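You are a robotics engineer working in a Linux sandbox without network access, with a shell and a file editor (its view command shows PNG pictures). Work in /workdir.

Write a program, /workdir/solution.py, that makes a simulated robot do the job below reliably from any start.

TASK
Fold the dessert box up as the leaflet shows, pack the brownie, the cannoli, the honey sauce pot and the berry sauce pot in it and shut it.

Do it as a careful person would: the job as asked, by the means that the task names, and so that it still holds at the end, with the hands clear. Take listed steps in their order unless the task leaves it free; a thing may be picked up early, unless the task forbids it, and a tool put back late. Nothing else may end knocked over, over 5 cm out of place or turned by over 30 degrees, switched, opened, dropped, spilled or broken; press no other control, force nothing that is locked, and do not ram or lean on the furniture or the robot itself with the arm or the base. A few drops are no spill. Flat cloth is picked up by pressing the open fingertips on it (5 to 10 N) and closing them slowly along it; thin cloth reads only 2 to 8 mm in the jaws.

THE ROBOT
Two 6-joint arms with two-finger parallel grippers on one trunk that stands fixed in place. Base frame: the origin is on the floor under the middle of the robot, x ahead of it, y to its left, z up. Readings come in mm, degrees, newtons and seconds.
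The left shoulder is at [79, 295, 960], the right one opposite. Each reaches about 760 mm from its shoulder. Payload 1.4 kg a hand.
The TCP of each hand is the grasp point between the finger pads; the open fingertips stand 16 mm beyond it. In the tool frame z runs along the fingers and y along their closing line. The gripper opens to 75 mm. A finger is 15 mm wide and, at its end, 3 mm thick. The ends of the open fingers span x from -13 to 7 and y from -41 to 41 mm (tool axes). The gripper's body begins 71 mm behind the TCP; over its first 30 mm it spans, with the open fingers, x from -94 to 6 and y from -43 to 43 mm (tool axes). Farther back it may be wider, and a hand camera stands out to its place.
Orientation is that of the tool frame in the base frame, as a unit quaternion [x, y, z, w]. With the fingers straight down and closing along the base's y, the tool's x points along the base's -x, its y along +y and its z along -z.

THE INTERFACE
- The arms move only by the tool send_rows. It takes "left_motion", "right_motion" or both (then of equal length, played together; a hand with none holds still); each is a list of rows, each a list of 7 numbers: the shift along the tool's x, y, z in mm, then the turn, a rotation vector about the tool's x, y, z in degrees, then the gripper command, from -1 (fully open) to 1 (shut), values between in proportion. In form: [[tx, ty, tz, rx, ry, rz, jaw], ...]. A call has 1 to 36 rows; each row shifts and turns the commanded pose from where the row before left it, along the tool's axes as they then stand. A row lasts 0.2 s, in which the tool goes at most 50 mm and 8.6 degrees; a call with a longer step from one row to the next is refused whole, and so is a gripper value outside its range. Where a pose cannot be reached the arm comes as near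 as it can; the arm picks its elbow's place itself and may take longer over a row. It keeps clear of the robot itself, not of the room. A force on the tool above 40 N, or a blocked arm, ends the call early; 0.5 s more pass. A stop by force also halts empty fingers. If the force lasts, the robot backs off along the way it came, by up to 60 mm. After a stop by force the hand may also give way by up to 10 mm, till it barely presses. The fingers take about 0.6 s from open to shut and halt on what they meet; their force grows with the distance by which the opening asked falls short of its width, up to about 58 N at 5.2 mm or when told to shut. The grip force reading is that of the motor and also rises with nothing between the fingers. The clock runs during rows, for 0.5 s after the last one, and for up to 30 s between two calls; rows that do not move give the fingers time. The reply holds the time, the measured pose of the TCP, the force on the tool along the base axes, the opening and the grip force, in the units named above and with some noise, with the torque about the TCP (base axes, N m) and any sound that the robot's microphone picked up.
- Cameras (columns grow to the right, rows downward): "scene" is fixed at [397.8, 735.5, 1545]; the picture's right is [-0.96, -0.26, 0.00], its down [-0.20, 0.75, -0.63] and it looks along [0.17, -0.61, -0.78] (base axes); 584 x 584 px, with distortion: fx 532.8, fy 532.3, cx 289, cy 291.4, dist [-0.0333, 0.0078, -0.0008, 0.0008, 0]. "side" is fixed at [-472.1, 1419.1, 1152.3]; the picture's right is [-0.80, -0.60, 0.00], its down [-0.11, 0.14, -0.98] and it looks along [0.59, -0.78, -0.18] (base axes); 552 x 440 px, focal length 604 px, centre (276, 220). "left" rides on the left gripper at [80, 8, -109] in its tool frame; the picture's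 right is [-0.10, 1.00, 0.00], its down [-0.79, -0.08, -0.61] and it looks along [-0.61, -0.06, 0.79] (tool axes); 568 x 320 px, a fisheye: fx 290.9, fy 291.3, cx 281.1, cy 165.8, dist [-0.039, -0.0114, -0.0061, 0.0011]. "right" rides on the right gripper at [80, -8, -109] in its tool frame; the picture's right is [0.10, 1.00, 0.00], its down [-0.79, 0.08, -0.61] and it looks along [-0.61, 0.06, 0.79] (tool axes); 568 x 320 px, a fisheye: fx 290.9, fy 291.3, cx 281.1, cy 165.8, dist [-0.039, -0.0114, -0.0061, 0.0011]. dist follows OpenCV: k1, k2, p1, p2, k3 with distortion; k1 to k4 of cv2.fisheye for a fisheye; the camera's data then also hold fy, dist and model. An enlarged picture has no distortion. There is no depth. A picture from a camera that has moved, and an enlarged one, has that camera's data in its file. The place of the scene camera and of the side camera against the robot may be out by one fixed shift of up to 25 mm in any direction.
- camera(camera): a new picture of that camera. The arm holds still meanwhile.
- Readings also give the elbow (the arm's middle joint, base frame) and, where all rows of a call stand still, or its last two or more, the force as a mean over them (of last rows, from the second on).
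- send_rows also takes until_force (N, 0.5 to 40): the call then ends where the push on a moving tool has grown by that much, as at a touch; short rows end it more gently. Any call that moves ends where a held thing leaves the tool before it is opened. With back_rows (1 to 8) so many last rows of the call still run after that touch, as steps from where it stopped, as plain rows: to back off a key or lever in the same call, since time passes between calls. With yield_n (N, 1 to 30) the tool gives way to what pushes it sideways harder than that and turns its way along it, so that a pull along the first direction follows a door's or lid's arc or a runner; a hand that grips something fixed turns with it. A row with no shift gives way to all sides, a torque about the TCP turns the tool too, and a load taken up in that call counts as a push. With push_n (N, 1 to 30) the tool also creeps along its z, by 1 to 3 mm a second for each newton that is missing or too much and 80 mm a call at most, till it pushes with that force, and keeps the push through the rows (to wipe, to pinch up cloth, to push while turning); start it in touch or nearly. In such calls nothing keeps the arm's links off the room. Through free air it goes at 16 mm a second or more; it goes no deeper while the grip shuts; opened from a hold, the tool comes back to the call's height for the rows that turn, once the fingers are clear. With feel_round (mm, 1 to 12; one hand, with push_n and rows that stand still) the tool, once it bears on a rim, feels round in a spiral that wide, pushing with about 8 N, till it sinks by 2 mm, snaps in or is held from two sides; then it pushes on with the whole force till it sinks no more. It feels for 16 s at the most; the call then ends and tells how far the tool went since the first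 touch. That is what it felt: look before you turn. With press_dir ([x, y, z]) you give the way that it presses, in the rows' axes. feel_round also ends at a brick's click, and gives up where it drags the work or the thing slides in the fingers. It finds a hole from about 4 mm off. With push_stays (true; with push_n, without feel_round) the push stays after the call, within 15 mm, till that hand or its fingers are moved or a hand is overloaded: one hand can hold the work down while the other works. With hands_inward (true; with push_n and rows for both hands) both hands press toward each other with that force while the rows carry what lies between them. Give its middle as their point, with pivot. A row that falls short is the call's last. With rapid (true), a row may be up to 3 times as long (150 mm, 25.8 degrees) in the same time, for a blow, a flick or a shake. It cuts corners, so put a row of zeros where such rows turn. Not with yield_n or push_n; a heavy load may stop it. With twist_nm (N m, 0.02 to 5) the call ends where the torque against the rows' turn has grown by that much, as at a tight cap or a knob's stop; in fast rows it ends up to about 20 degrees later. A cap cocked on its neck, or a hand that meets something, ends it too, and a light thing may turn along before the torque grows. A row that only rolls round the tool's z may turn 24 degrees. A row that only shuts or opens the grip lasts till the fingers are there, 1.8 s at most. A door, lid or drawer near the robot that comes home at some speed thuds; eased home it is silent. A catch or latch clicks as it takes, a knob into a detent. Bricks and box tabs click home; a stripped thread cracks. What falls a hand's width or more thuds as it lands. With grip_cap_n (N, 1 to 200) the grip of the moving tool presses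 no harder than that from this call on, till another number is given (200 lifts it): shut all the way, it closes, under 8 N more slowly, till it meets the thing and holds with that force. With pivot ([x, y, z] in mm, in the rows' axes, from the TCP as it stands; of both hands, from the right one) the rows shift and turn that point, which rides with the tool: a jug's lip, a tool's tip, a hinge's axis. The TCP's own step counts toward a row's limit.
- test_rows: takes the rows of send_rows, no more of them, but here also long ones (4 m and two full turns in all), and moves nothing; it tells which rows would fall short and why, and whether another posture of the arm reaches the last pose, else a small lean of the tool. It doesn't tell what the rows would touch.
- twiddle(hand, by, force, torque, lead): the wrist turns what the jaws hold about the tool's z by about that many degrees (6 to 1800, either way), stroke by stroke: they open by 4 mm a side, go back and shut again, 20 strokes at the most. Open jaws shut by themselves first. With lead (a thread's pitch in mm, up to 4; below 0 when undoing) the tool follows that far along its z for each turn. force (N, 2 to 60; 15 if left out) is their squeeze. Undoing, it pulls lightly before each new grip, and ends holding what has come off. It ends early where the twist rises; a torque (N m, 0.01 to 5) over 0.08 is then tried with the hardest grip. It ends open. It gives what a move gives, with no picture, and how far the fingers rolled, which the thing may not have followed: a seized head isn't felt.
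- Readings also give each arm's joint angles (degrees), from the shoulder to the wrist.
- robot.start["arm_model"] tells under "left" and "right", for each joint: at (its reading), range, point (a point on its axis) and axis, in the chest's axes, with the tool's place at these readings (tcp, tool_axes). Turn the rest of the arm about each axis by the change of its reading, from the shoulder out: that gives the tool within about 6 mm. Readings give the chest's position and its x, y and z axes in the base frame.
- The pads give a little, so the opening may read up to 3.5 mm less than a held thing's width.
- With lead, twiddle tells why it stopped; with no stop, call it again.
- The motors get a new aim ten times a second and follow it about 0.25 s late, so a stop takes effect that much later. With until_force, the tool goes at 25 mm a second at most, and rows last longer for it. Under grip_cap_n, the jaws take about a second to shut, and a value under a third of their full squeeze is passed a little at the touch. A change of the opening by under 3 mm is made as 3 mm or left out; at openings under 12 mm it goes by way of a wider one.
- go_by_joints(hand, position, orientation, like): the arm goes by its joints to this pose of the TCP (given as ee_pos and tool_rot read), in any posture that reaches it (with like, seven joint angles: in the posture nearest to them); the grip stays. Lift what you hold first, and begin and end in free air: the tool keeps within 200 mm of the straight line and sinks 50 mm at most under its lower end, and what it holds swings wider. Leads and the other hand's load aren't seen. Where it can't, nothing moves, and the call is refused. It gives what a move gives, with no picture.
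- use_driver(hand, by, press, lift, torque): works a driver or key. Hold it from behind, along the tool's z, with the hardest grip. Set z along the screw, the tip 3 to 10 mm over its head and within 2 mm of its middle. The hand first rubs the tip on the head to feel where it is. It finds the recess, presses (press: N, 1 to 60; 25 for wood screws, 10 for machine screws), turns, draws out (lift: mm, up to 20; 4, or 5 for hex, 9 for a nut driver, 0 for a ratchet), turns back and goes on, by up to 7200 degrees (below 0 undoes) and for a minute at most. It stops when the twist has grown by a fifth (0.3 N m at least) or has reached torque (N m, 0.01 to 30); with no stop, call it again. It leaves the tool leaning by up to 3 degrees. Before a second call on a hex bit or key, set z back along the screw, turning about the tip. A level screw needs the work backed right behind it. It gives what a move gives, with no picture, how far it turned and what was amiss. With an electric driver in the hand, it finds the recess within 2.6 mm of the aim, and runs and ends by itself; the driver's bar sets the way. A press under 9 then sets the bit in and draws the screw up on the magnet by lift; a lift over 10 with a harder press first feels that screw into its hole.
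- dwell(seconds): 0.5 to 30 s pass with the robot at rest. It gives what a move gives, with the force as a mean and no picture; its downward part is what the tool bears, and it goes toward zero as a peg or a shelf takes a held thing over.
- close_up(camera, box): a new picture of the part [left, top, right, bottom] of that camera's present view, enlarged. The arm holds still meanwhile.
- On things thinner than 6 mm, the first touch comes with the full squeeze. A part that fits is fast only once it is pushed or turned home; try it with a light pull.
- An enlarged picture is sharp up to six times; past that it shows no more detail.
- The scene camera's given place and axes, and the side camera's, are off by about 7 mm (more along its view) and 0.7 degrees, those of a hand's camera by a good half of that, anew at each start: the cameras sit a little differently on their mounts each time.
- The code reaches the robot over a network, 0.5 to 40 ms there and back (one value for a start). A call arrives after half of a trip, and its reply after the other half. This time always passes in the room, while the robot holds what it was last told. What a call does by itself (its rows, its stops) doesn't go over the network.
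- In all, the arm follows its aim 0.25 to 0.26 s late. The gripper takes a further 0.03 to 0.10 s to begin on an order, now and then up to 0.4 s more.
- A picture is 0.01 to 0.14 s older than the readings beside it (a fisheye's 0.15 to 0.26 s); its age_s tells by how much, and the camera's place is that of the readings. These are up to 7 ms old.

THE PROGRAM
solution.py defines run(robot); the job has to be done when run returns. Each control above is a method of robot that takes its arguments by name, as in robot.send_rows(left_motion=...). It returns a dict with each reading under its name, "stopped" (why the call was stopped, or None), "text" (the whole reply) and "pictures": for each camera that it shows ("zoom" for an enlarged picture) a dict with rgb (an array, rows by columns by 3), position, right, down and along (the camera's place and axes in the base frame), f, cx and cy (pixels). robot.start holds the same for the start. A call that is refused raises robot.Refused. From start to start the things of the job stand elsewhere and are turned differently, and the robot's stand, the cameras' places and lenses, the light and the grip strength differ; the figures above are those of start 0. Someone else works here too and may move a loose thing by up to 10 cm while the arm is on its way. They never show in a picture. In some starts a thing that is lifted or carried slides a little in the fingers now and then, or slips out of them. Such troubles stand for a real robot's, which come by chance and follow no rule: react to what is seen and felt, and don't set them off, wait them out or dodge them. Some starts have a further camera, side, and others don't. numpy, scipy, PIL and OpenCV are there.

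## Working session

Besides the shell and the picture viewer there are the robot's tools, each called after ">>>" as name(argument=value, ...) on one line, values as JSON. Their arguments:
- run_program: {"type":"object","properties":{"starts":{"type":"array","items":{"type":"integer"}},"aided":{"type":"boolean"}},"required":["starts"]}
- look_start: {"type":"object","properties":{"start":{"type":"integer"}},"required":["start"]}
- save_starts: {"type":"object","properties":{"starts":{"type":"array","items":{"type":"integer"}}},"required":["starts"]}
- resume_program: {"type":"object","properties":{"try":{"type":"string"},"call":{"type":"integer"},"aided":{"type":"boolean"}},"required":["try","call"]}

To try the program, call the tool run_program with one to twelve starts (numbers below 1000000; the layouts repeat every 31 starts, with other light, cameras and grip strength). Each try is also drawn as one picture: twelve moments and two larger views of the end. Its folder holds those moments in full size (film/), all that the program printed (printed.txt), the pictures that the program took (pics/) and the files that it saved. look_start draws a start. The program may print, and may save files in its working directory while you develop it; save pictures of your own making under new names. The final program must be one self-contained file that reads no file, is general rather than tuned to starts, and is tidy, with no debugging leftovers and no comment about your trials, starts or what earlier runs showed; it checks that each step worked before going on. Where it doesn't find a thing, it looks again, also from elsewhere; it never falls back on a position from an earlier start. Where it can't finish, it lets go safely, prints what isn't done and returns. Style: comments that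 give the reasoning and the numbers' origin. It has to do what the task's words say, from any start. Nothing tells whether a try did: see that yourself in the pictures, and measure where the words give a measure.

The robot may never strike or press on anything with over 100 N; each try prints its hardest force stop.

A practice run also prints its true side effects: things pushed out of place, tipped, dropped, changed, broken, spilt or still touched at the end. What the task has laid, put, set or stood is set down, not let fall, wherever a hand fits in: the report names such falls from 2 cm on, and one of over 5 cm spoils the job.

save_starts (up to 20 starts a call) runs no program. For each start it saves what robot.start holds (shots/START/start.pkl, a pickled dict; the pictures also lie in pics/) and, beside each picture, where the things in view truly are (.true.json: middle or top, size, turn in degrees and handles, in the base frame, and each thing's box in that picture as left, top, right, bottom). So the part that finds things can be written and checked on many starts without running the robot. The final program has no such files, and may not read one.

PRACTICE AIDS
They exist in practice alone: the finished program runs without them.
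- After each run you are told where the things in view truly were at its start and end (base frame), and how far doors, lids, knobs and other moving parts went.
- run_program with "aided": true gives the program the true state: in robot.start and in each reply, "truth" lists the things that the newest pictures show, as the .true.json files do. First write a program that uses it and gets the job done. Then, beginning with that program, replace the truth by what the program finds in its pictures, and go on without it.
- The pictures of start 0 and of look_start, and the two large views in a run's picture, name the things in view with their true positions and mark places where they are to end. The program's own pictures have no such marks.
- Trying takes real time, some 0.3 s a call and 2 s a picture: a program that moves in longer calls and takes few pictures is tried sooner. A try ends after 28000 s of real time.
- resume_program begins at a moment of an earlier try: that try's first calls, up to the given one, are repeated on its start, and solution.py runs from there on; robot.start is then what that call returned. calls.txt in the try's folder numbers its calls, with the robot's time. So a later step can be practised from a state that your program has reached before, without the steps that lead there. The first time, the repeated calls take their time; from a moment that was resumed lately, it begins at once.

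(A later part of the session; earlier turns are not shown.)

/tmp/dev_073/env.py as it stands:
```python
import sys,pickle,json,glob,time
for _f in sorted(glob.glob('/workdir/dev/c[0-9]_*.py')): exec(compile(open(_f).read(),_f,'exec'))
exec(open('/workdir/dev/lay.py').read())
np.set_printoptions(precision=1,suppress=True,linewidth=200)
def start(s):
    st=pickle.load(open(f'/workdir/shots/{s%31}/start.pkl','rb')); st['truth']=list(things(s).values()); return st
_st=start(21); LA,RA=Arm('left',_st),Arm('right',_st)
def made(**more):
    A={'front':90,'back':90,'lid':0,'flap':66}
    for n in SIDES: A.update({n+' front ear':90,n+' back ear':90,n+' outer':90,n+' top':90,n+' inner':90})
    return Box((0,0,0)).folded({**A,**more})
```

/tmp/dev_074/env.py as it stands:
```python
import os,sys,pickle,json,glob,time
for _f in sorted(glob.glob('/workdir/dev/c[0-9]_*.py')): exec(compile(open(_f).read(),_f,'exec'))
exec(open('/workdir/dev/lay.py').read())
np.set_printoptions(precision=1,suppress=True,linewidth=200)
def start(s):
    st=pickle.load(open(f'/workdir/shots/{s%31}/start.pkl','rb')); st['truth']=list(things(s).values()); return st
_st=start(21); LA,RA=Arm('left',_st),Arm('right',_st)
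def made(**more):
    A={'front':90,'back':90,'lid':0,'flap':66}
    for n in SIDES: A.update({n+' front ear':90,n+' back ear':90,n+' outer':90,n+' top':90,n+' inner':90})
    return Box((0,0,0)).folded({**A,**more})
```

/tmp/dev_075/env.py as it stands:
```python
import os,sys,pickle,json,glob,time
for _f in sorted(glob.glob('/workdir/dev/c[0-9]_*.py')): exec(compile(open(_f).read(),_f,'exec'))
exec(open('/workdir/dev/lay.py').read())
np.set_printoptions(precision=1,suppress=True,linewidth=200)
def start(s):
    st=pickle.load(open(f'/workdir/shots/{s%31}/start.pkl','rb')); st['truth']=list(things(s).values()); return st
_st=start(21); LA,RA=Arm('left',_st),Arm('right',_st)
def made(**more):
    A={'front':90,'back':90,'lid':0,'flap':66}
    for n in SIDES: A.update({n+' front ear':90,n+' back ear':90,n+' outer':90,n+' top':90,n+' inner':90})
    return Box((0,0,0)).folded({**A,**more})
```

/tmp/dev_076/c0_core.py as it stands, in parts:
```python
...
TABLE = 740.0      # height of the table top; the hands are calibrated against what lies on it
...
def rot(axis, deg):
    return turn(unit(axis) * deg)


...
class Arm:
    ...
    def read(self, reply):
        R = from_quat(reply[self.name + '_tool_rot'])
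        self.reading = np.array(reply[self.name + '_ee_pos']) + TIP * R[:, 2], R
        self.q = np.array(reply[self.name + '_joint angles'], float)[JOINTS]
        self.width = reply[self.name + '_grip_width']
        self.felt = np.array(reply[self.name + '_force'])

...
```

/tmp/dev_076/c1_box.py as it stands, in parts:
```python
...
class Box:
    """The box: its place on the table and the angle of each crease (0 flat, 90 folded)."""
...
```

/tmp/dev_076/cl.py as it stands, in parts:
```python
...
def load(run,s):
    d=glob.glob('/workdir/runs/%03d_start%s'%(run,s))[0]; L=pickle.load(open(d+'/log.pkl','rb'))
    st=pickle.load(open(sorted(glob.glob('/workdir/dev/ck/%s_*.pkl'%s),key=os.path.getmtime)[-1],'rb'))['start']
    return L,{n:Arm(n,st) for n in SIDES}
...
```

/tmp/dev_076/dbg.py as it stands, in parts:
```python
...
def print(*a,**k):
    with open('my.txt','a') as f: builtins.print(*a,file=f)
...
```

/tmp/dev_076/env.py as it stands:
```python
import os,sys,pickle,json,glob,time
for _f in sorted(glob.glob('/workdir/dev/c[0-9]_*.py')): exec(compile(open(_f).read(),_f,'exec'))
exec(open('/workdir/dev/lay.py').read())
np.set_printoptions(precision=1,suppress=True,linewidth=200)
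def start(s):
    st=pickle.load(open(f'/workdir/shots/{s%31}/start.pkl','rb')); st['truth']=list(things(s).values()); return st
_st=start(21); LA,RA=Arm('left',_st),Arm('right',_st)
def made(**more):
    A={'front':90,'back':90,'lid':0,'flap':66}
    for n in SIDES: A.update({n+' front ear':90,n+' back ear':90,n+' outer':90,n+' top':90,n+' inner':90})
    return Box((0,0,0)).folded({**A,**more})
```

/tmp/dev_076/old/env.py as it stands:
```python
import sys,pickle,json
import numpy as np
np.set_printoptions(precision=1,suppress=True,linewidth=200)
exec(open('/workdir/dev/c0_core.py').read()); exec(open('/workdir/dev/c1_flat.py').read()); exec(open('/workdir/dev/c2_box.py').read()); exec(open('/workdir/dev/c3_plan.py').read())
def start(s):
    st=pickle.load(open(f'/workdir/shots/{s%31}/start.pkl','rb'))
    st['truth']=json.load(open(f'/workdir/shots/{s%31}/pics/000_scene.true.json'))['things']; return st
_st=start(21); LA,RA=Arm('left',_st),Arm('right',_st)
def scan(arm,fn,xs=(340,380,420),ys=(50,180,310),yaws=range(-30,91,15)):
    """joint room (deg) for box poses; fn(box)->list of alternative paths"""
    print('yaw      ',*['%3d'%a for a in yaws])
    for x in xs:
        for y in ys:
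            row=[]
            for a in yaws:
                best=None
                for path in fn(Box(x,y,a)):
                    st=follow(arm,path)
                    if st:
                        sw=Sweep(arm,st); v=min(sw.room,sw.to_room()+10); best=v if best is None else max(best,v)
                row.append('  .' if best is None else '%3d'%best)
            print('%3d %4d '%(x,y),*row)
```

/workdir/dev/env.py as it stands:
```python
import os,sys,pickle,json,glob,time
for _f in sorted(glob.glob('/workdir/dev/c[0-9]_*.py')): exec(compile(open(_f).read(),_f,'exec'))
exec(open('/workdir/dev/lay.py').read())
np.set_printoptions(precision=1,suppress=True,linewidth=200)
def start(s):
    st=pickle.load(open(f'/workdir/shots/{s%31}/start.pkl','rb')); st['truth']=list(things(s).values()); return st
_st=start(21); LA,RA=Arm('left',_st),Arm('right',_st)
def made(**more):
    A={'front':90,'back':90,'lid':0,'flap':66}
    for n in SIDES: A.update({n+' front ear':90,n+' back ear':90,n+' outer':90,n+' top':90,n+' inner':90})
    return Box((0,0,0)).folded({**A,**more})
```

```bash
cd /workdir; cat > /tmp/sheet.py <<'E'
import cv2, numpy as np, sys
L=[(128,[696,697,699,700]),(138,[611,612,614,615]),(135,[637,638,640,641]),(140,[608,609,611,612]),(142,[597,598,600,601]),(126,[635,636,638,642])]
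import glob
rows=[]
for s,ns in L:
    r=[]
    for n in ns:
        f=glob.glob(f'runs/076_start{s}/pics/{n}_*.png')[0]
        im=cv2.imread(f); h=330; im=cv2.resize(im,(int(im.shape[1]*h/im.shape[0]),h))[:, :420]
        im=np.pad(im,((0,0),(0,420-im.shape[1]),(0,0))); cv2.putText(im,f'{s}:{n}',(5,20),0,0.6,(0,255,255),2); r.append(im)
    rows.append(np.hstack(r))
cv2.imwrite('/tmp/s.png',np.vstack(rows))
E
python3 /tmp/sheet.py
cat > /tmp/lg.py <<'E'
exec(open('/workdir/dev/env.py').read())
import pickle
np.set_printoptions(precision=1,suppress=True,linewidth=220)
for s in (128,138,135,140,142,146,126,132,134,137,139,144):
    log=pickle.load(open(f'/workdir/runs/076_start{s}/log.pkl','rb'))
    L=[e for e in log if any(w[0]=='shut_lid' for w in e['where'])]
    print('==',s, L[0]['believed'], {k:round(v) for k,v in L[0]['bangles'].items() if k in('lid','flap','left wing','right wing','back','front')}, {k:(v[0] if isinstance(v,tuple) else v) for k,v in L[0]['bwares'].items()} if 0 else '')
    first=L[0]['n']; prev=first
    for e in L:
        if e['n']-prev>8: break
        prev=e['n']
        box=Box(e['believed'],e['bangles']); r=e['r']
        loc=lambda p:(np.array(p)-box.point([0,0,0]))@box.R if hasattr(box,'point') else None
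        g=e['arms']['left']; gr=e['arms']['right']
        o=np.array([*e['believed'][:2],TABLE]); R=rot(Z,e['believed'][2])
        f=lambda p:(np.array(p)-o)@R
        print(e['n'],round(e['t']),e['where'][0][1],'L',f(r['left_ee_pos']),'goal',f(g[0][0]) if isinstance(g[0],tuple) else f(g[0][:3,3]) if np.ndim(g[0])==2 else f(g[0]),'F',np.array(g[1][:3])@R,'read',np.array(r['left_force'])@R,'w',r['left_grip_width'],'| R',f(r['right_ee_pos']),r['stopped'] or '')
E
python3 /tmp/lg.py 2>&1 | cut -c1-220
```

```text
== 128 [414.7 153.9  -8.3] {'front': 90, 'back': 89, 'lid': 43, 'flap': 70, 'left wing': 100, 'right wing': 102} 
Traceback (most recent call last):
  File "/tmp/lg.py", line 17, in <module>
    print(e['n'],round(e['t']),e['where'][0][1],'L',f(r['left_ee_pos']),'goal',f(g[0][0]) if isinstance(g[0],tuple) else f(g[0][:3,3]) if np.ndim(g[0])==2 else f(g[0]),'F',np.array(g[1][:3])@R,'read',np.array(r['left_for
                                                                                                                                                                ~^^^^^^
  File "/tmp/lg.py", line 16, in <lambda>
    f=lambda p:(np.array(p)-o)@R
                ~~~~~~~~~~~^~
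ValueError: operands could not be broadcast together with shapes (6,) (3,) 
```

View /tmp/s.png

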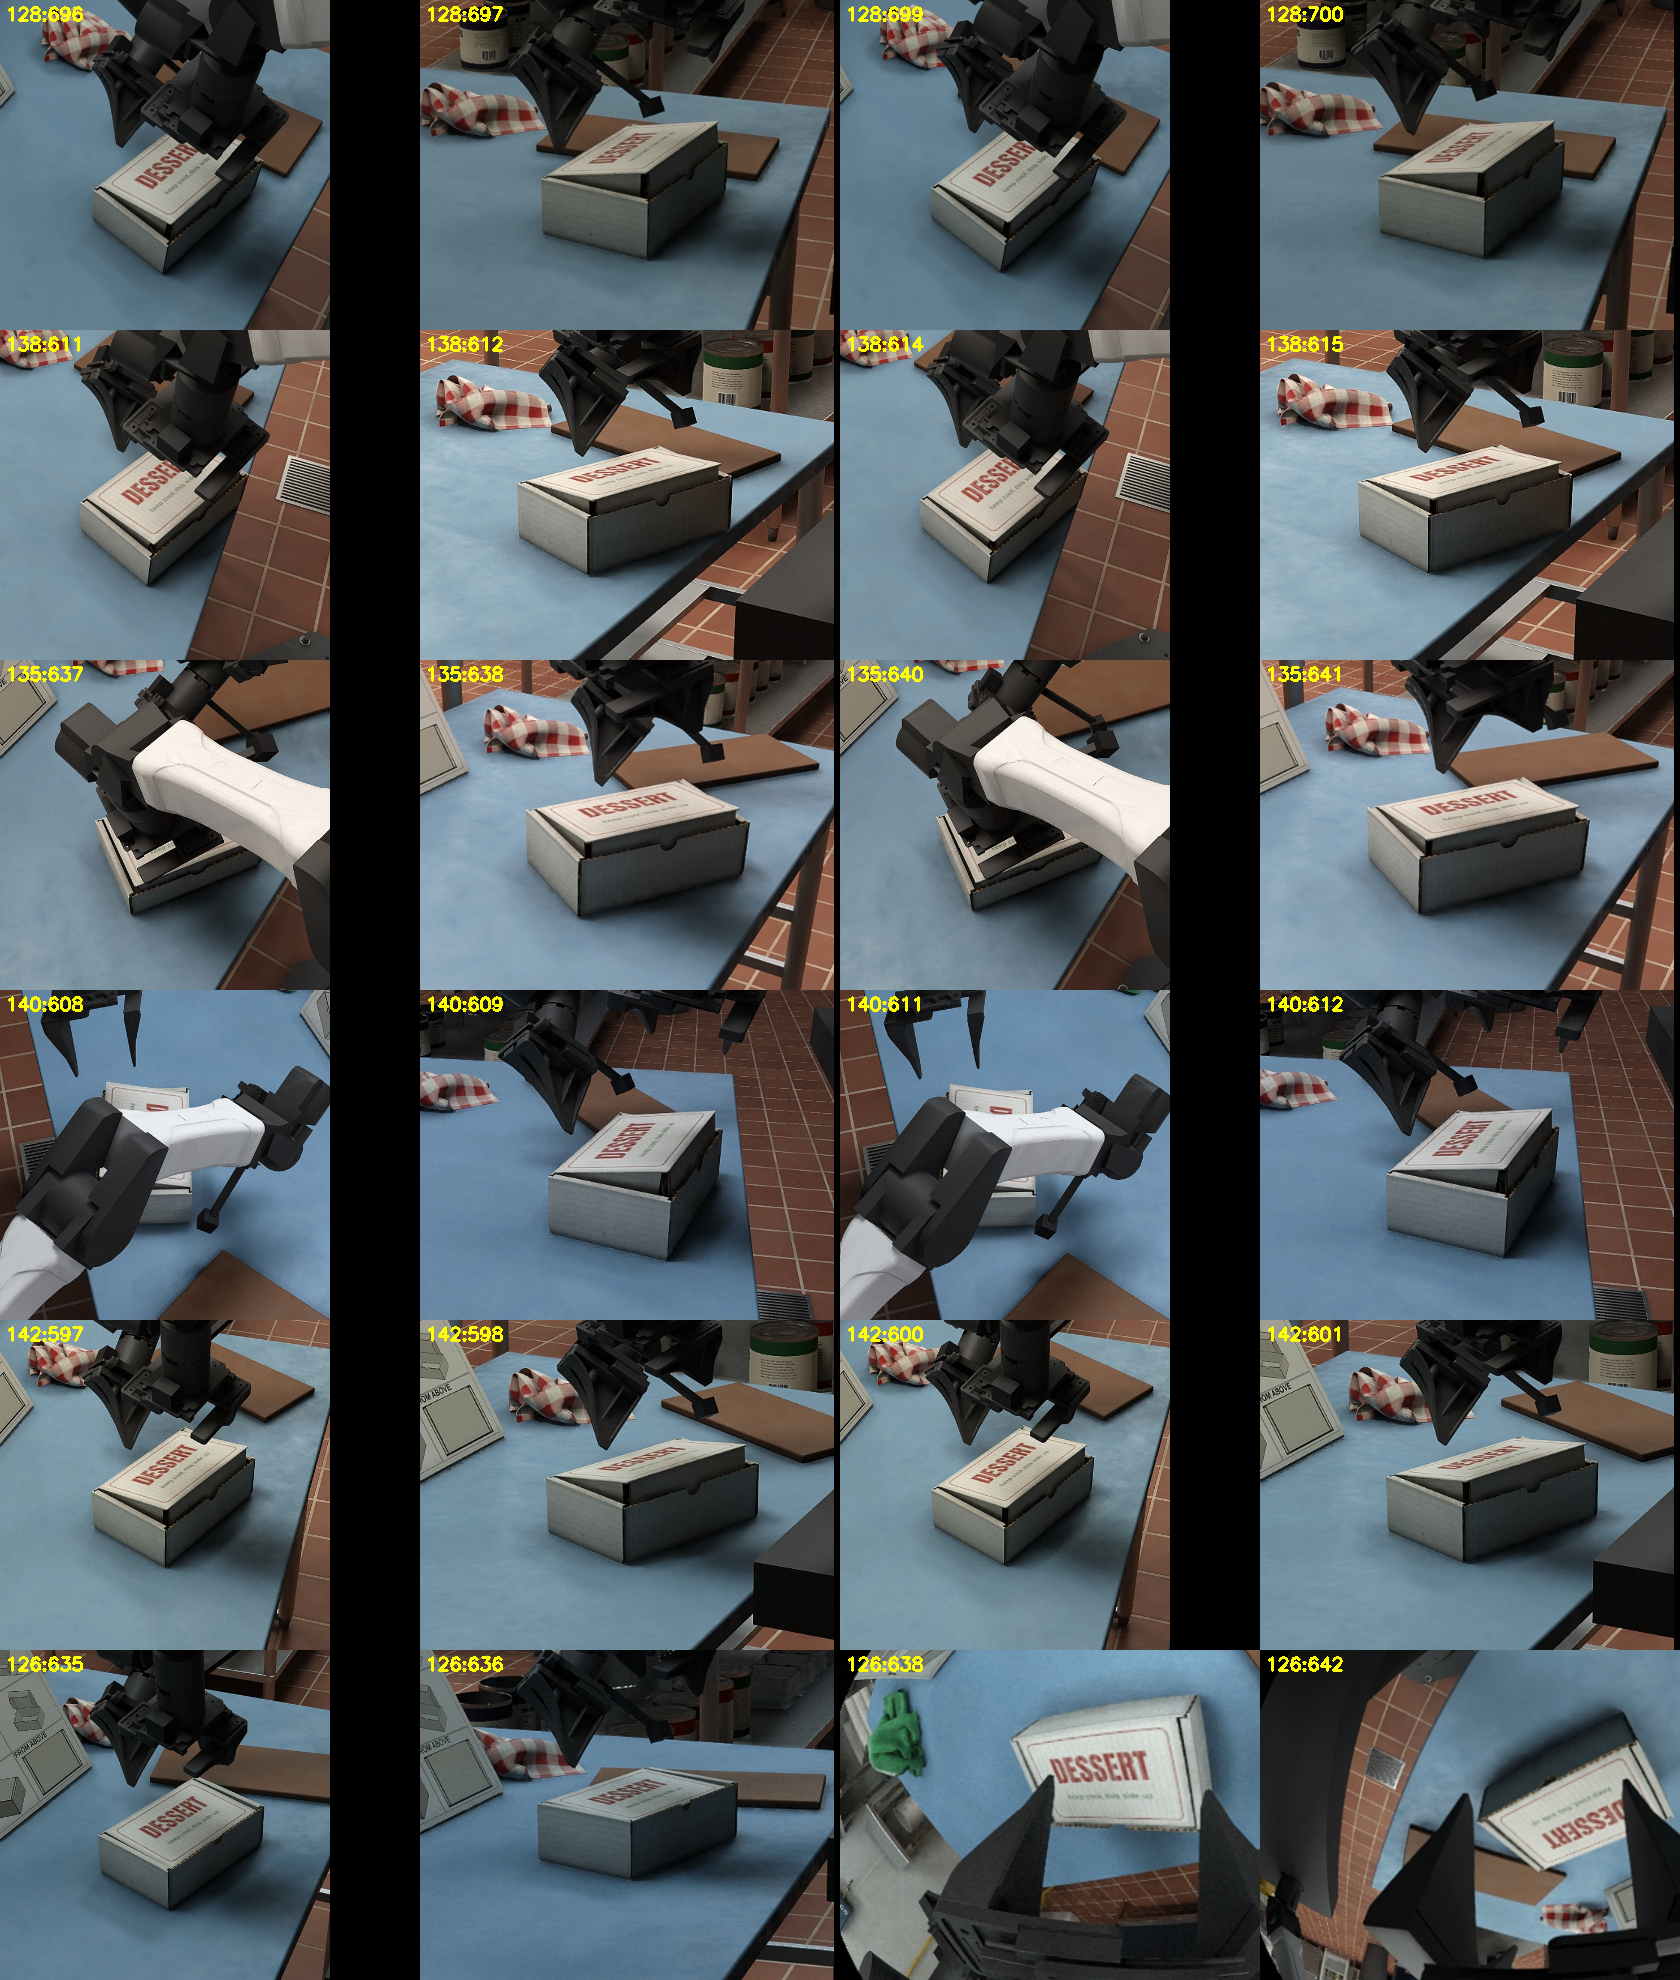

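```bash
cd /workdir; cat > /tmp/lg.py <<'E'
exec(open('/workdir/dev/env.py').read())
import pickle
np.set_printoptions(precision=0,suppress=True,linewidth=220)
for s in (128,138,135,140,142,146,126,132,134,137,139,144):
    log=pickle.load(open(f'/workdir/runs/076_start{s}/log.pkl','rb'))
    L=[e for e in log if any(w[0]=='shut_lid' for w in e['where'])]
    print('==',s, L[0]['believed'], {k:round(v) for k,v in L[0]['bangles'].items() if k in('lid','flap','left wing','right wing','back','front')})
    prev=L[0]['n']; out=[]
    for e in L:
        if e['n']-prev>4: break
        prev=e['n']; r=e['r']
        g=e['arms']['left']
        o=np.array([*e['believed'][:2],TABLE]); R=rot(Z,e['believed'][2])
        f=lambda p:(np.array(p)-o)@R
        out.append('%d %d %d L %s goal %s F %s read %s w %.0f | R %s %s'%(e['n'],e['t'],e['where'][0][1],f(r['left_ee_pos']),f(g[0][0]) if 0 else '',np.array(g[1][:3])@R,np.array(r['left_force'])@R,r['left_grip_width'],f(r['right_ee_pos']),r['stopped'] or ''))
    print(*out[-7:],sep='\n')
E
python3 /tmp/lg.py 2>&1 | cut -c1-220; sed -n '/^class Arm/,$p' dev/c0_core.py
```

```text
== 128 [415. 154.  -8.] {'front': 90, 'back': 89, 'lid': 43, 'flap': 70, 'left wing': 100, 'right wing': 102}
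636 1101 2429 L [-27.  15. 112.] goal  F [ 9. -0. -1.] read [-10.   3.   7.] w 56 | R [75.  2. 51.] 
637 1103 2429 L [-27.  15.  98.] goal  F [ 8.  0. -0.] read [-14.   2.   3.] w 56 | R [75.  2. 51.] 
638 1105 2433 L [-50.  15.  84.] goal  F [ 0.  0. -8.] read [-3.  1.  7.] w 75 | R [86.  5. 57.] 
639 1107 2434 L [-50.  14.  76.] goal  F [  0.   0. -14.] read [-1.  5. 24.] w 75 | R [86.  5. 56.] 
640 1112 2435 L [-50.  14.  76.] goal  F [  0.   0. -14.] read [-1.  4. 23.] w 75 | R [87.  5. 56.] 
641 1115 2436 L [-52.  10. 214.] goal  F [0. 0. 0.] read [ 0.  0. -4.] w 74 | R [87.  5. 56.] 
642 1117 2437 L [-53.  10. 214.] goal  F [0. 0. 0.] read [ 1. -0. -4.] w 74 | R [96.  4. 82.] 
== 138 [429. 107. -20.] {'front': 90, 'back': 89, 'lid': 41, 'flap': 66, 'left wing': 101, 'right wing': 99}
555 1015 2429 L [-21.   4. 117.] goal  F [ 8.  0. -3.] read [-7.  0.  6.] w 55 | R [78. -8. 49.] 
556 1017 2429 L [-20.   5. 103.] goal  F [ 8.  0. -2.] read [-13.  -1.   2.] w 55 | R [79. -8. 50.] 
557 1019 2433 L [-37.  10.  86.] goal  F [ 0.  0. -8.] read [-3. -0.  6.] w 75 | R [93. -7. 56.] 
558 1020 2434 L [-37.   9.  80.] goal  F [  0.   0. -14.] read [-0.  4. 22.] w 75 | R [93. -7. 56.] 
559 1026 2435 L [-37.   9.  80.] goal  F [  0.   0. -14.] read [-1.  3. 22.] w 75 | R [93. -7. 56.] 
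560 1029 2436 L [-46.   3. 215.] goal  F [0. 0. 0.] read [-0.  0. -3.] w 75 | R [94. -7. 56.] 
561 1031 2437 L [-46.   3. 216.] goal  F [0. 0. 0.] read [ 0.  0. -4.] w 75 | R [104.  -9.  84.] 
== 135 [446.  98. -32.] {'front': 90, 'back': 89, 'lid': 21, 'flap': 74, 'left wing': 103, 'right wing': 99}
576 986 2429 L [-39.   9. 110.] goal  F [ 7. -0. -3.] read [-7.  1.  6.] w 56 | R [67. -4. 41.] 
577 987 2429 L [-39.   9.  94.] goal  F [ 7. -0. -3.] read [-13.  -2.   2.] w 56 | R [67. -4. 41.] 
578 990 2433 L [-49.  10.  84.] goal  F [ 0.  0. -8.] read [-2. -2.  6.] w 75 | R [83. -3. 47.] 
579 991 2434 L [-51.   9.  78.] goal  F [  0.   0. -14.] read [ 0.  3. 20.] w 75 | R [84. -3. 47.] 
580 997 2435 L [-51.   9.  78.] goal  F [  0.   0. -14.] read [ 0.  2. 20.] w 75 | R [84. -3. 47.] 
581 1000 2436 L [-61.   5. 213.] goal  F [0. 0. 0.] read [-0.  1. -3.] w 75 | R [85. -3. 47.] 
582 1002 2437 L [-61.   5. 213.] goal  F [0. 0. 0.] read [ 0.  1. -4.] w 75 | R [96. -6. 77.] 
== 140 [410. 128. -13.] {'front': 90, 'back': 89, 'lid': 42, 'flap': 65, 'left wing': 98, 'right wing': 100}
550 901 2429 L [-22.   9. 120.] goal  F [ 8.  0. -1.] read [-7.  3.  6.] w 56 | R [ 78. -14.  38.] 
551 902 2429 L [-22.   9. 106.] goal  F [ 8. -0. -1.] read [-13.   1.   2.] w 56 | R [ 78. -14.  38.] 
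552 905 2433 L [-45.  10.  88.] goal  F [ 0.  0. -8.] read [-3.  1.  7.] w 75 | R [ 88. -11.  50.] 
553 906 2434 L [-46.   9.  81.] goal  F [  0.   0. -14.] read [-1.  2. 24.] w 75 | R [ 88. -11.  50.] 
554 912 2435 L [-46.   9.  81.] goal  F [  0.   0. -14.] read [-1.  0. 21.] w 75 | R [ 89. -11.  49.] 
555 915 2436 L [-45.   8. 215.] goal  F [0. 0. 0.] read [-0.  1. -3.] w 75 | R [ 89. -11.  49.] 
556 916 2437 L [-46.   8. 216.] goal  F [0. 0. 0.] read [-0.  1. -3.] w 75 | R [101. -12.  80.] 
== 142 [431. 109. -21.] {'front': 90, 'back': 89, 'lid': 45, 'flap': 57, 'left wing': 103, 'right wing': 99}
537 911 2429 L [-38.   8.  99.] goal  F [ 8. -0. -2.] read [-6.  2.  6.] w 55 | R [ 61. -13.  50.] 
538 912 2429 L [-38.   9.  87.] goal  F [ 8. -0. -1.] read [-13.   1.   2.] w 55 | R [ 62. -13.  50.] 
539 914 2433 L [-44.  14.  80.] goal  F [ 0.  0. -8.] read [-2.  0.  7.] w 74 | R [ 71. -13.  56.] 
540 916 2434 L [-48.  14.  76.] goal  F [  0.   0. -14.] read [ 6.  5. 27.] w 74 | R [ 72. -13.  56.] 
541 921 2435 L [-48.  13.  76.] goal  F [  0.   0. -14.] read [ 6.  4. 26.] w 74 | R [ 72. -12.  56.] 
542 925 2436 L [-63.   7. 205.] goal  F [0. 0. 0.] read [-0.  1. -4.] w 75 | R [ 73. -12.  56.] 
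543 926 2437 L [-63.   7. 205.] goal  F [0. 0. 0.] read [ 0.  0. -4.] w 75 | R [ 83. -15.  85.] 
== 146 [413. 234. -27.] {'front': 90, 'back': 89, 'lid': 42, 'flap': 67, 'left wing': 101, 'right wing': 98}
595 1102 2429 L [-13.  21. 117.] goal  F [ 7. -0. -3.] read [-6.  2.  5.] w 55 | R [78. -6. 43.] 
596 1104 2429 L [-19.  21.  98.] goal  F [ 7.  0. -3.] read [-9. -2.  3.] w 55 | R [77. -6. 43.] 
597 1106 2433 L [-43.  14.  79.] goal  F [ 0.  0. -8.] read [-3. -3.  3.] w 75 | R [92. -4. 52.] 
598 1107 2434 L [-45.  15.  70.] goal  F [  0.   0. -14.] read [ 2.  3. 18.] w 75 | R [92. -4. 52.] 
599 1112 2435 L [-45.  15.  70.] goal  F [  0.   0. -14.] read [ 1.  2. 17.] w 75 | R [93. -4. 52.] 
600 1116 2436 L [-43.   9. 214.] goal  F [0. 0. 0.] read [ 1.  0. -3.] w 75 | R [93. -4. 52.] 
601 1117 2437 L [-43.   9. 214.] goal  F [0. 0. 0.] read [ 0.  1. -4.] w 75 | R [104.  -6.  76.] 
== 126 [445. 132. -19.] {'front': 90, 'back': 89, 'lid': 43, 'flap': 67, 'left wing': 102, 'right wing': 100}
573 967 2429 L [-22.  17. 107.] goal  F [ 8.  0. -2.] read [-7.  2.  7.] w 55 | R [ 67. -11.  54.] 
574 969 2429 L [-22.  17.  96.] goal  F [ 8. -0. -1.] read [-14.  -0.   3.] w 55 | R [ 68. -11.  54.] 
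575 971 2433 L [-52.  17.  74.] goal  F [ 0.  0. -8.] read [-4. -1.  4.] w 75 | R [78. -8. 67.] 
576 973 2434 L [-55.  17.  70.] goal  F [  0.   0. -14.] read [-1.  3. 21.] w 74 | R [78. -8. 67.] 
577 978 2435 L [-55.  17.  70.] goal  F [  0.   0. -14.] read [ 0.  3. 21.] w 74 | R [79. -8. 67.] 
578 982 2436 L [-52.  12. 210.] goal  F [0. 0. 0.] read [-1.  0. -4.] w 74 | R [79. -8. 67.] 
579 983 2437 L [-52.  12. 210.] goal  F [0. 0. 0.] read [-1. -1. -4.] w 74 | R [ 94.  -6. 106.] 
== 132 [433. 109. -20.] {'front': 90, 'back': 89, 'lid': 41, 'flap': 62, 'left wing': 100, 'right wing': 97}
514 866 2429 L [-16.   4. 125.] goal  F [ 8.  0. -3.] read [-6.  2.  6.] w 56 | R [ 81. -11.  48.] 
515 867 2429 L [-16.   5. 109.] goal  F [ 7.  0. -2.] read [-12.   0.   2.] w 56 | R [ 82. -11.  48.] 
516 870 2433 L [-40.   8.  82.] goal  F [ 0.  0. -8.] read [-4. -0.  4.] w 75 | R [ 96. -10.  56.] 
517 871 2434 L [-44.   7.  75.] goal  F [  0.   0. -14.] read [ 0.  3. 20.] w 75 | R [ 97. -10.  56.] 
518 876 2435 L [-43.   8.  76.] goal  F [  0.   0. -14.] read [-0.  3. 20.] w 75 | R [ 98. -10.  56.] 
519 880 2436 L [-38.   2. 218.] goal  F [0. 0. 0.] read [-0.  1. -4.] w 75 | R [ 98. -10.  56.] 
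520 881 2437 L [-38.   1. 219.] goal  F [0. 0. 0.] read [ 1.  0. -4.] w 75 | R [108. -11.  81.] 
== 134 [433. 109. -19.] {'front': 90, 'back': 89, 'lid': 41, 'flap': 64, 'left wing': 101, 'right wing': 95}
538 892 2429 L [-23.   6. 117.] goal  F [ 8. -0. -2.] read [-7.  1.  6.] w 55 | R [ 77. -11.  52.] 
539 894 2429 L [-23.   8. 104.] goal  F [ 8. -0. -2.] read [-13.  -0.   1.] w 55 | R [ 78. -11.  52.] 
540 896 2433 L [-49.  11.  78.] goal  F [ 0.  0. -8.] read [-4. -0.  3.] w 75 | R [ 92. -11.  58.] 
541 897 2434 L [-52.  10.  73.] goal  F [  0.   0. -14.] read [-1.  3. 22.] w 75 | R [ 92. -11.  58.] 
542 903 2435 L [-52.  10.  73.] goal  F [  0.   0. -14.] read [-1.  4. 21.] w 75 | R [ 93. -11.  59.] 
543 906 2436 L [-45.   4. 214.] goal  F [0. 0. 0.] read [-1.  0. -3.] w 75 | R [ 93. -11.  59.] 
544 908 2437 L [-46.   4. 214.] goal  F [0. 0. 0.] read [-0.  1. -4.] w 75 | R [103. -12.  86.] 
== 137 [404.  71.   7.] {'front': 90, 'back': 89, 'lid': 44, 'flap': 59, 'left wing': 100, 'right wing': 100}
600 1020 2429 L [-19.   6. 116.] goal  F [ 8. -0. -2.] read [-5.  2.  5.] w 55 | R [86. 29. 72.] 
601 1021 2429 L [-20.   7. 101.] goal  F [ 7.  0. -2.] read [-11.   6.   2.] w 55 | R [86. 29. 72.] 
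602 1024 2433 L [-45.   9.  82.] goal  F [ 0.  0. -8.] read [-3.  3.  5.] w 75 | R [101.  27.  73.] 
603 1025 2434 L [-50.   9.  75.] goal  F [  0.   0. -14.] read [ 0. -0. 20.] w 74 | R [101.  27.  73.] 
604 1031 2435 L [-49.   8.  75.] goal  F [  0.   0. -14.] read [ 0. -1. 20.] w 75 | R [101.  26.  73.] 
605 1034 2436 L [-37.   1. 216.] goal  F [0. 0. 0.] read [ 1. -1. -3.] w 74 | R [101.  26.  73.] 
606 1035 2437 L [-37.   1. 216.] goal  F [0. 0. 0.] read [ 0.  1. -3.] w 74 | R [113.  30. 110.] 
== 139 [428. 109. -20.] {'front': 90, 'back': 89, 'lid': 42, 'flap': 62, 'left wing': 101, 'right wing': 98}
507 861 2429 L [-27.   5. 110.] goal  F [ 7.  0. -3.] read [-4.  1.  5.] w 56 | R [ 70. -13.  47.] 
508 863 2429 L [-28.   5.  98.] goal  F [ 7.  0. -3.] read [-11.  -1.   2.] w 56 | R [ 70. -13.  47.] 
509 865 2433 L [-57.  11.  78.] goal  F [ 0.  0. -8.] read [-4.  1.  4.] w 75 | R [ 84. -13.  55.] 
510 866 2434 L [-60.  11.  73.] goal  F [  0.   0. -14.] read [-1.  3. 22.] w 74 | R [ 84. -13.  55.] 
511 872 2435 L [-60.  10.  73.] goal  F [  0.   0. -14.] read [-0.  4. 22.] w 74 | R [ 85. -13.  55.] 
512 875 2436 L [-52.   2. 215.] goal  F [0. 0. 0.] read [ 0.  0. -4.] w 74 | R [ 85. -13.  55.] 
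513 877 2437 L [-53.   2. 216.] goal  F [0. 0. 0.] read [-0. -0. -4.] w 74 | R [ 96. -16.  83.] 
== 144 [425. 108. -21.] {'front': 90, 'back': 89, 'lid': 44, 'flap': 59, 'left wing': 100, 'right wing': 95}
525 920 2429 L [-19.  14. 120.] goal  F [ 8.  0. -2.] read [-7.  2.  5.] w 55 | R [ 79. -15.  42.] 
526 922 2429 L [-20.  13. 104.] goal  F [ 8.  0. -2.] read [-11.  -0.   4.] w 55 | R [ 79. -15.  42.] 
527 924 2433 L [-48.  13.  79.] goal  F [ 0.  0. -8.] read [-3.  1.  5.] w 75 | R [ 91. -12.  50.] 
528 926 2434 L [-51.  13.  72.] goal  F [  0.   0. -14.] read [-1.  5. 21.] w 75 | R [ 91. -12.  49.] 
529 931 2435 L [-51.  12.  72.] goal  F [  0.   0. -14.] read [-1.  5. 21.] w 75 | R [ 92. -12.  49.] 
530 934 2436 L [-47.   4. 216.] goal  F [0. 0. 0.] read [-0.  0. -4.] w 75 | R [ 92. -12.  49.] 
531 936 2437 L [-48.   4. 216.] goal  F [0. 0. 0.] read [-0.  2. -2.] w 75 | R [102. -14.  77.] 
class Arm:
    """Kinematics of one arm. Poses are those of the point midway between the fingertips."""

    def __init__(self, name, start):
        self.name, self.side = name, SIDES[name]
        model = start['arm_model'][name]
        chest, origin = np.array(start['chest axes']).T, np.array(start['chest position'])
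        self.at = np.array(model['at'])[JOINTS]
        self.limits = np.array(model['range'])[JOINTS]
        self.points = np.array(model['point'])[JOINTS] @ chest.T + origin
        self.axes = np.array([unit(chest @ a) for a in np.array(model['axis'])[JOINTS]])
        tool = chest @ np.array(model['tool_axes']).T
        self.R0 = axes(tool[:, 2], tool[:, 0])
        self.p0 = chest @ model['tcp'] + origin + TIP * self.R0[:, 2]
        self.errors = np.zeros(len(ERRORS))
        self.read(start)
        camera, (p, R) = View(start['pictures'][name]), self.reading
        self.mount = R.T @ (camera.p - p), R.T @ camera.R
        self.aim = self.reading         # the commanded pose, which the rows shift and turn
        self.goal = self.q.copy()       # where the joints are meant to be
        self.way = np.zeros(6)          # the way each joint last went
        self.trim = np.zeros(6)         # what the readings have shown to be missing in the aim
        self.force = np.zeros(6)
        self.gap = self.width
        self.lost = False               # whether the robot has changed the commanded pose
        self.load = np.zeros((0, 4))    # balls that fill what the hand carries

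    def read(self, reply):
        R = from_quat(reply[self.name + '_tool_rot'])
        self.reading = np.array(reply[self.name + '_ee_pos']) + TIP * R[:, 2], R
        self.q = np.array(reply[self.name + '_joint angles'], float)[JOINTS]
        self.width = reply[self.name + '_grip_width']
        self.felt = np.array(reply[self.name + '_force'])

    def chain(self, q):
        """Pose as the robot reckons it, with each joint's place and axis."""
        R, t = np.eye(3), np.zeros(3)
        P, A = np.zeros((6, 3)), np.zeros((6, 3))
        for i in range(6):
            P[i], A[i] = R @ self.points[i] + t, R @ self.axes[i]
            R = R @ turn(self.axes[i] * (q[i] - self.at[i]))
            t = P[i] - R @ self.points[i]
        return R @ self.p0 + t, R @ self.R0, P, A

    def true(self, q, errors=None):
        """The same with the calibrated errors put in."""
        e = self.errors if errors is None else errors
        p, R, P, A = self.chain(q + e[:6])
        W = turn(e[9:12])
        shift = MIDDLE + e[6:9] - W @ MIDDLE
        return W @ p + shift, W @ R, P @ W.T + shift, A @ W.T

    def pose(self):
        return self.true(self.q - FLEX * self.lead(self.q, self.force))[:2]

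    def miss(self):
        """How far the fingertips are from their goal."""
        return np.linalg.norm(self.true(self.goal)[0] - self.pose()[0])

    def missing(self):
        """The further force that would bring the fingertips from where they are to their goal."""
        p, _, P, A = self.true(self.goal)
        J = cross(A, p - P).T
        return np.linalg.solve(J / (1000 * STIFF) @ J.T + 0.3 * np.eye(3), p - self.pose()[0])

    def solve(self, p, R, q, errors=None):
        """Joint readings that put the fingertips at (p, R), or None if out of range."""
        q = np.array(q, float)
        for _ in range(25):
            p0, R0, P, A = self.true(q, errors)
            miss = np.r_[p - p0, 200 * np.radians(rotvec(R @ R0.T))]
            if np.abs(miss).max() < 0.05:
                return q
            J = np.vstack([cross(A, p0 - P).T, 200 * A.T])
            step = np.degrees(np.linalg.solve(J.T @ J + 25 * np.eye(6), J.T @ miss))
            q = np.clip(q + step * min(1, 25 / np.abs(step).max()), *self.limits.T)
        return None

    def room(self, q):
        """Degrees left to the nearest joint limit; the stretched elbow counts as one."""
        return min((q - self.limits[:, 0]).min(), (self.limits[:, 1] - q).min(), q[2] - 22)

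    def lead(self, q, force):
        """How far the aim must lie beyond the joints for the fingertips to exert this force (N) and
        moment (N mm)."""
        p, _, P, A = self.true(q)
        return np.degrees((cross(A, p - P) @ force[:3] + A @ force[3:]) / 1000 / STIFF)

    def trace(self, path, speed):
        """Joint goals, one for each row, through the poses (p, R[, gap[, force]]) of a path."""
        q, gap, force = self.goal, self.gap, self.force
        p, R = self.true(q)[:2]
        steps = []
        for pose in path:
            p1, R1 = np.asarray(pose[0], float), pose[1]
            gap1 = gap if len(pose) < 3 or pose[2] is None else pose[2]
            force1 = np.r_[pose[3] if len(pose) > 3 else [], np.zeros(6)][:6]
            w = rotvec(R1 @ R.T)
            n = int(np.ceil(max(np.linalg.norm(p1 - p) / (0.2 * speed), np.linalg.norm(w) / min(7, speed / 12),
                                np.linalg.norm((force1 - force)[:3]) / 5, 1e-6)))
            for t in np.arange(1, n + 1) / n:
                q = self.solve(p + t * (p1 - p), turn(t * w) @ R, q)
                if q is None:
                    raise Failed('the %s arm does not reach %s' % (self.name, np.round(p1)))
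                steps.append((q, gap1, force + t * (force1 - force)))
            p, R, gap, force = p1, R1, gap1, force1
        return self.eased(steps)

    def eased(self, steps):
        """A joint that is stopped short coasts on through its friction; so a long last step comes in three."""
        (q0, _, force0), (q, gap, force) = ([(self.goal, None, self.force)] + steps)[-2:]
        shares = (0.55, 0.85, 1) if np.abs(q - q0)[:3].max() > 1.2 else (1,)
        return steps[:-1] + [(q0 + t * (q - q0), gap, force0 + t * (force - force0)) for t in shares]

    def rows(self, steps):
        """Rows that lead the joints to these goals against their friction."""
        rows = []
        for q, gap, force in steps:
            change = q - self.goal
            way = np.where(np.abs(change) > 0.08, np.sign(change), self.way)
            self.trim[way != self.way] = 0
            self.goal, self.way, self.gap, self.force = q, way, gap, force
            lead, (p, R) = (1 + FLEX) * self.lead(q, force), self.chain(q)[:2]
            for share in np.arange(1, 0, -0.03):
                aim = q + way * SLACK + self.trim + share * lead
                p1, R1 = self.chain(np.clip(aim, self.limits[:, 0] + 2, self.limits[:, 1] - 2))[:2]
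                if np.linalg.norm(p1 - p) < MOST_LEAD[0] and np.linalg.norm(rotvec(R1 @ R.T)) < MOST_LEAD[1]:
                    break
            p, R = self.aim
            shift, w = (p1 - TIP * R1[:, 2]) - (p - TIP * R[:, 2]), rotvec(R.T @ R1)
            n = int(np.ceil(max(np.linalg.norm(shift) / 49, np.linalg.norm(w) / 8.5, 1e-6)))
            for i in range(n):
                rows.append([float(v) for v in (*(R @ turn(w * i / n)).T @ shift / n, *w / n,
                                                np.clip(1 - gap / 37.5, -1, 1))])
            self.aim = p1, R1
        return rows


class Rig:
    """The robot: moves the arms along paths and takes pictures."""

    def __init__(self, robot):
        self.robot = robot
        self.left, self.right = Arm('left', robot.start), Arm('right', robot.start)
        self.arms = (self.left, self.right)
        self.reply = robot.start
        self.clicks = 0

    def other(self, arm):
        return self.right if arm is self.left else self.left

    def send(self, steps, persist=False, **options):
        """Play steps (joint goals, gap, force) for the arms given. With `persist`, go on after the
        jolt of card that snaps through, which the robot feels as a blow."""
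        count = max(map(len, steps.values()))
        steps = {arm: s + s[-1:] * (count - len(s)) for arm, s in steps.items()}
        done = resumed = 0
        while done < count:
            rows, index = {arm: [] for arm in steps}, []
            while done + len(set(index)) < count and len(index) < 32:
                i = done + len(set(index))
                new = {arm: arm.rows([s[i]]) for arm, s in steps.items()}
                most = max(map(len, new.values()))
                for arm, r in new.items():
                    rows[arm] += r + [[0.0] * 6 + r[-1][6:]] * (most - len(r))
                index += [i] * most
            before = {arm: arm.reading for arm in self.arms}
            self.reply = self.robot.send_rows(**{a.name + '_motion': r for a, r in rows.items()}, **options)
            text, stopped = self.reply['text'], self.reply['stopped']
            self.clicks += text.count('click')
            for arm in self.arms:
                arm.read(self.reply)
            done = index[-1] + 1
            short = [arm for arm in rows if arm.name + ' hand out of reach' in text]
            if not stopped and not short:
                continue
            meant = {arm: (arm.goal, arm.gap, arm.force) for arm in self.arms}
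            for arm in self.arms if stopped else short:     # the measured pose has become the commanded one
                arm.aim, arm.goal, arm.lost = arm.reading if arm in rows else before[arm], arm.q.copy(), True
                arm.way, arm.trim, arm.force = np.zeros(6), np.zeros(6), np.zeros(6)
            row = re.search(r'row (\d+).*(left the tool|blocked%s)' % ('|passed its limit' if persist else ''), stopped or '')
            if not row or resumed > 3 or any(len(arm.load) for arm in rows):
                raise Failed(stopped or 'out of reach')
            # Card that slides out of the jaws is no fault, nor is a soft arm that lags. Go on from
            # that row; the stop has let both hands go slack, so build their forces up anew.
            done = min(index[min(int(row[1]), len(index)) - 1], count - 1)
            steps = {**{arm: [m] * count for arm, m in meant.items() if m[2].any()}, **steps}
            n = int(max(np.linalg.norm(s[done][2][:3]) for s in steps.values()) / 4) + 1
            steps = {arm: [(*s[done][:2], s[done][2] * (i + 1) / n) for i in range(n)] + s[done + 1:]
                     for arm, s in steps.items()}
            count, done, resumed = n + count - done - 1, 0, resumed + 1

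    def regain(self, arm):
        """Command the pose that the hand has, so that the commanded pose is known again."""
        reply, name = self.reply, arm.name
        try:
            self.reply = self.robot.go_by_joints(hand=name, position=reply[name + '_ee_pos'],
                                                 orientation=reply[name + '_tool_rot'],
                                                 like=reply[name + '_joint angles'])
        except self.robot.Refused:
            return
        arm.aim, arm.goal, arm.way, arm.lost = arm.reading, arm.q.copy(), np.zeros(6), False
        arm.read(self.reply)

    def move(self, paths, speed=200, wait=0, **options):
        """Play a path for each of the arms given; wait adds rows at rest."""
        steps = {arm: arm.trace(path, speed) for arm, path in paths.items()}
        self.send({arm: s + s[-1:] * wait for arm, s in steps.items()}, **options)

    def dwell(self, seconds):
        self.reply = self.robot.dwell(seconds=seconds)
        for arm in self.arms:
            arm.read(self.reply)

    def push(self, arm, paths, speed=100, most=26):
        """Play paths against a spring: each makes up for the force that the last one lacked."""
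        extra = np.zeros(6)
        for path in paths:
            path = [(p, R, gap, force + extra) for p, R, gap, force in path]
            path = [(p, R, gap, force * min(1, most / (np.linalg.norm(force[:3]) + 1e-6))) for p, R, gap, force in path]
            self.move({arm: path}, speed)
            extra[:3] += 0.7 * arm.missing()

    def urge(self, arm, paths, speed, most):
        """The same where the force turns far on the way: only its size is made up, by `most` at most.
        Returns by how much at the end."""
        more = 0
        for path in paths:
            self.move({arm: [(p, R, gap, force * max(0.5, 1 + more / np.linalg.norm(force[:3]))) for p, R, gap, force in path]}, speed)
            more = np.clip(more + 0.7 * arm.missing() @ unit(arm.force[:3]), -1.5, most)
        return more

    def bear(self, arm, step, wait, **options):
        """Change the force on the spot. The aim leads the joints the way of that force, or their
        friction would take 10 N of it."""
        lead = arm.lead(arm.goal, step[3])
        arm.way = np.where(np.abs(lead) > 1, np.sign(lead), arm.way)
        self.move({arm: [step]}, 45, wait=wait, **options)

    def swing(self, arm, goals, gap=None, wait=0):
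        """Go through these joint readings in straight lines in joint space."""
        line = [arm.goal]
        for q in goals:
            n = 1
            while True:     # as few rows as keep each within the robot's limits
                leg = [line[-1] + (q - line[-1]) * t for t in np.arange(n + 1) / n]
                poses = [arm.chain(v)[:2] for v in leg]
                worst = max(max(np.linalg.norm(b[0] - a[0]) / 45, np.linalg.norm(rotvec(b[1] @ a[1].T)) / 8)
                            for a, b in zip(poses, poses[1:]))
                if worst <= 1:
                    break
                n = max(n + 1, int(n * worst))
            line += leg[1:]
        steps = arm.eased([(v, arm.gap if gap is None else gap, NO_FORCE) for v in line[1:]])
        self.send({arm: steps + steps[-1:] * wait})

    def settle(self, arm, within=2):
        """Work the joints that rest off their goal closer to it. Only for a hand in free air."""
        for _ in range(3):
            if arm.miss() < within:
                return
            miss = arm.goal - arm.q
            way = np.where(np.abs(miss) > 0.15, np.sign(miss), arm.way)
            arm.trim = np.clip(np.where(way == arm.way, arm.trim + 0.8 * miss, 0), -1.5, 1.5)
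            arm.way = way
            self.send({arm: [(arm.goal, arm.gap, arm.force)]})

    def let_go(self, arm, gap, back=70):
        """Open the jaws, creeping back meanwhile so that they come off the card, and draw away."""
        p, R = arm.true(arm.goal)[:2]
        for far in (back, 0.7 * back, 0.4 * back, 4):       # as far as the arm can
            try:
                steps = arm.trace([(p - d * R[:, 2], R, gap) for d in (1, 2, 3, 4, far)], 150)
            except Failed:
                continue
            return self.send({arm: steps})
        raise Failed('the %s hand cannot draw back' % arm.name)

    def look(self, arm):
        """A picture from this hand's camera, with what is needed to place it."""
        return hand_view(arm, self.robot.camera(camera=arm.name)['pictures'][arm.name])


# ---------------------------------------------------------------- cameras

class View:
    """A picture with the place of its camera; the columns of R are right, down and along."""

    def __init__(self, picture):
        self.rgb = picture['rgb']
        self.p = np.array(picture['position'], float)
        self.R = np.column_stack([picture[k] for k in ('right', 'down', 'along')]).astype(float)
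        self.f = np.array([picture['f'], picture.get('fy', picture['f'])])
        self.centre = np.array([picture['cx'], picture['cy']])
        self.dist = picture.get('dist')
        self.fisheye = picture.get('model') == 'fisheye'
        self.smooth = cv2.GaussianBlur(self.rgb.astype(np.float32), (0, 0), 0.7)

    def project(self, points, place=None):
        p, R = place or (self.p, self.R)
        x, y, z = np.moveaxis((points - p) @ R, -1, 0)
        k = self.dist
        if self.fisheye:
            r = np.hypot(x, y) + 1e-9
            t = np.arctan2(r, z)
            t2 = np.minimum(t, 1.3) ** 2
            s = t * (1 + t2 * (k[0] + t2 * (k[1] + t2 * (k[2] + t2 * k[3])))) / r
            a, b = x * s, y * s
        else:
            z = np.maximum(z, 1e-3)
            a, b = x / z, y / z
            if k is not None:
                r2 = np.minimum(a * a + b * b, 1.5)
                g = 1 + r2 * (k[0] + r2 * (k[1] + r2 * k[4]))
                a, b = (a * g + 2 * k[2] * a * b + k[3] * (r2 + 2 * a * a),
                        b * g + k[2] * (r2 + 2 * b * b) + 2 * k[3] * a * b)
        return np.stack([a, b], -1) * self.f + self.centre

    def inside(self, pixels, margin=3):
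        size = np.array(self.rgb.shape[1::-1])
        return ((pixels > margin) & (pixels < size - 1 - margin)).all(-1)

    def colours(self, pixels):
        return np.stack([map_coordinates(self.smooth[..., k], [pixels[..., 1], pixels[..., 0]], order=1)
                         for k in range(3)], -1)


def hand_view(arm, picture):
    view = View(picture)
    R = view.R @ arm.mount[1].T      # the camera's given place tells where the hand was read to be
    view.name, view.arm = arm.name, arm
    view.q = arm.solve(view.p - R @ arm.mount[0], R, arm.q, np.zeros(len(ERRORS)))
    if view.q is None:
        view.q = arm.q.copy()
    view.p, view.R = camera_place(view, arm.errors)
    return view


def camera_place(view, errors):
    p, R = view.arm.true(view.q, errors)[:2]
    return p + R @ (view.arm.mount[0] + errors[12:15]), R @ turn(errors[15:18]) @ view.arm.mount[1]


# ---------------------------------------------------------------- clearance

def hand_balls(gap, side):
    """Balls (x, y, z, radius) that fill the hand, from the fingertips, in tool axes."""
    balls = []
    for s in (-1, 1):
        y = gap / 2
        balls += [(x, s * (y + dy), z, r) for x, dy, z, r in (
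            (4, 2, -2, 2.5), (-3, 2, -2, 2.5), (3, 3, -14, 4), (-14, 3, -14, 4), (1, 5, -30, 6), (-13, 5, -30, 6),
            (-27, 5, -30, 6), (-1, 9, -47, 8), (-21, 9, -47, 8), (-41, 9, -47, 8),
            (-5, 14, -67, 12), (-31, 14, -67, 12), (-57, 14, -69, 12), (-84, 14, -74, 10))]
        balls += [(x, s * 30, -93, 15) for x in (-8, -44, -80)]
    balls += [(-8, 0, -93, 15), (-88, 0, -103, 20), (-44, 0, -120, 31), (-44, 0, -155, 31),
              (10, 4 * side, -148, 7), (35, 5 * side, -146, 7), (60, 6 * side, -143, 7), (90, 8 * side, -138, 21)]
    return np.array(balls, float)


def arm_balls(arm, q, gap):
    """Centres and radii of balls that fill the hand and the arm. The forearm is cranked at the elbow."""
    p, R, P, A = arm.true(q)
    hand = np.vstack([hand_balls(gap, arm.side), arm.load])
    wrist = P[4] + A[4] * ((P[5] - P[4]) @ A[4])     # where the last two axes meet
    crank = P[2] + 62 * unit(cross(P[3] - P[2], A[2]))
    link = [(wrist, 33), (wrist + 1.2 * (P[4] - wrist), 33), (P[3] + 12 * A[3], 35), (P[3] - 12 * A[3], 35)]
    link += [(P[3] + t * (crank - P[3]), 30 + 10 * t) for t in (0.17, 0.34, 0.51, 0.68, 0.85)] + [((P[2] + crank) / 2, 55)]
    link += [(P[2] + t * (P[1] - P[2]), 38) for t in (0.1, 0.3, 0.5, 0.7)]
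    return (np.vstack([hand[:, :3] @ R.T + p, [c for c, _ in link]]), np.r_[hand[:, 3], [r for _, r in link]])
```

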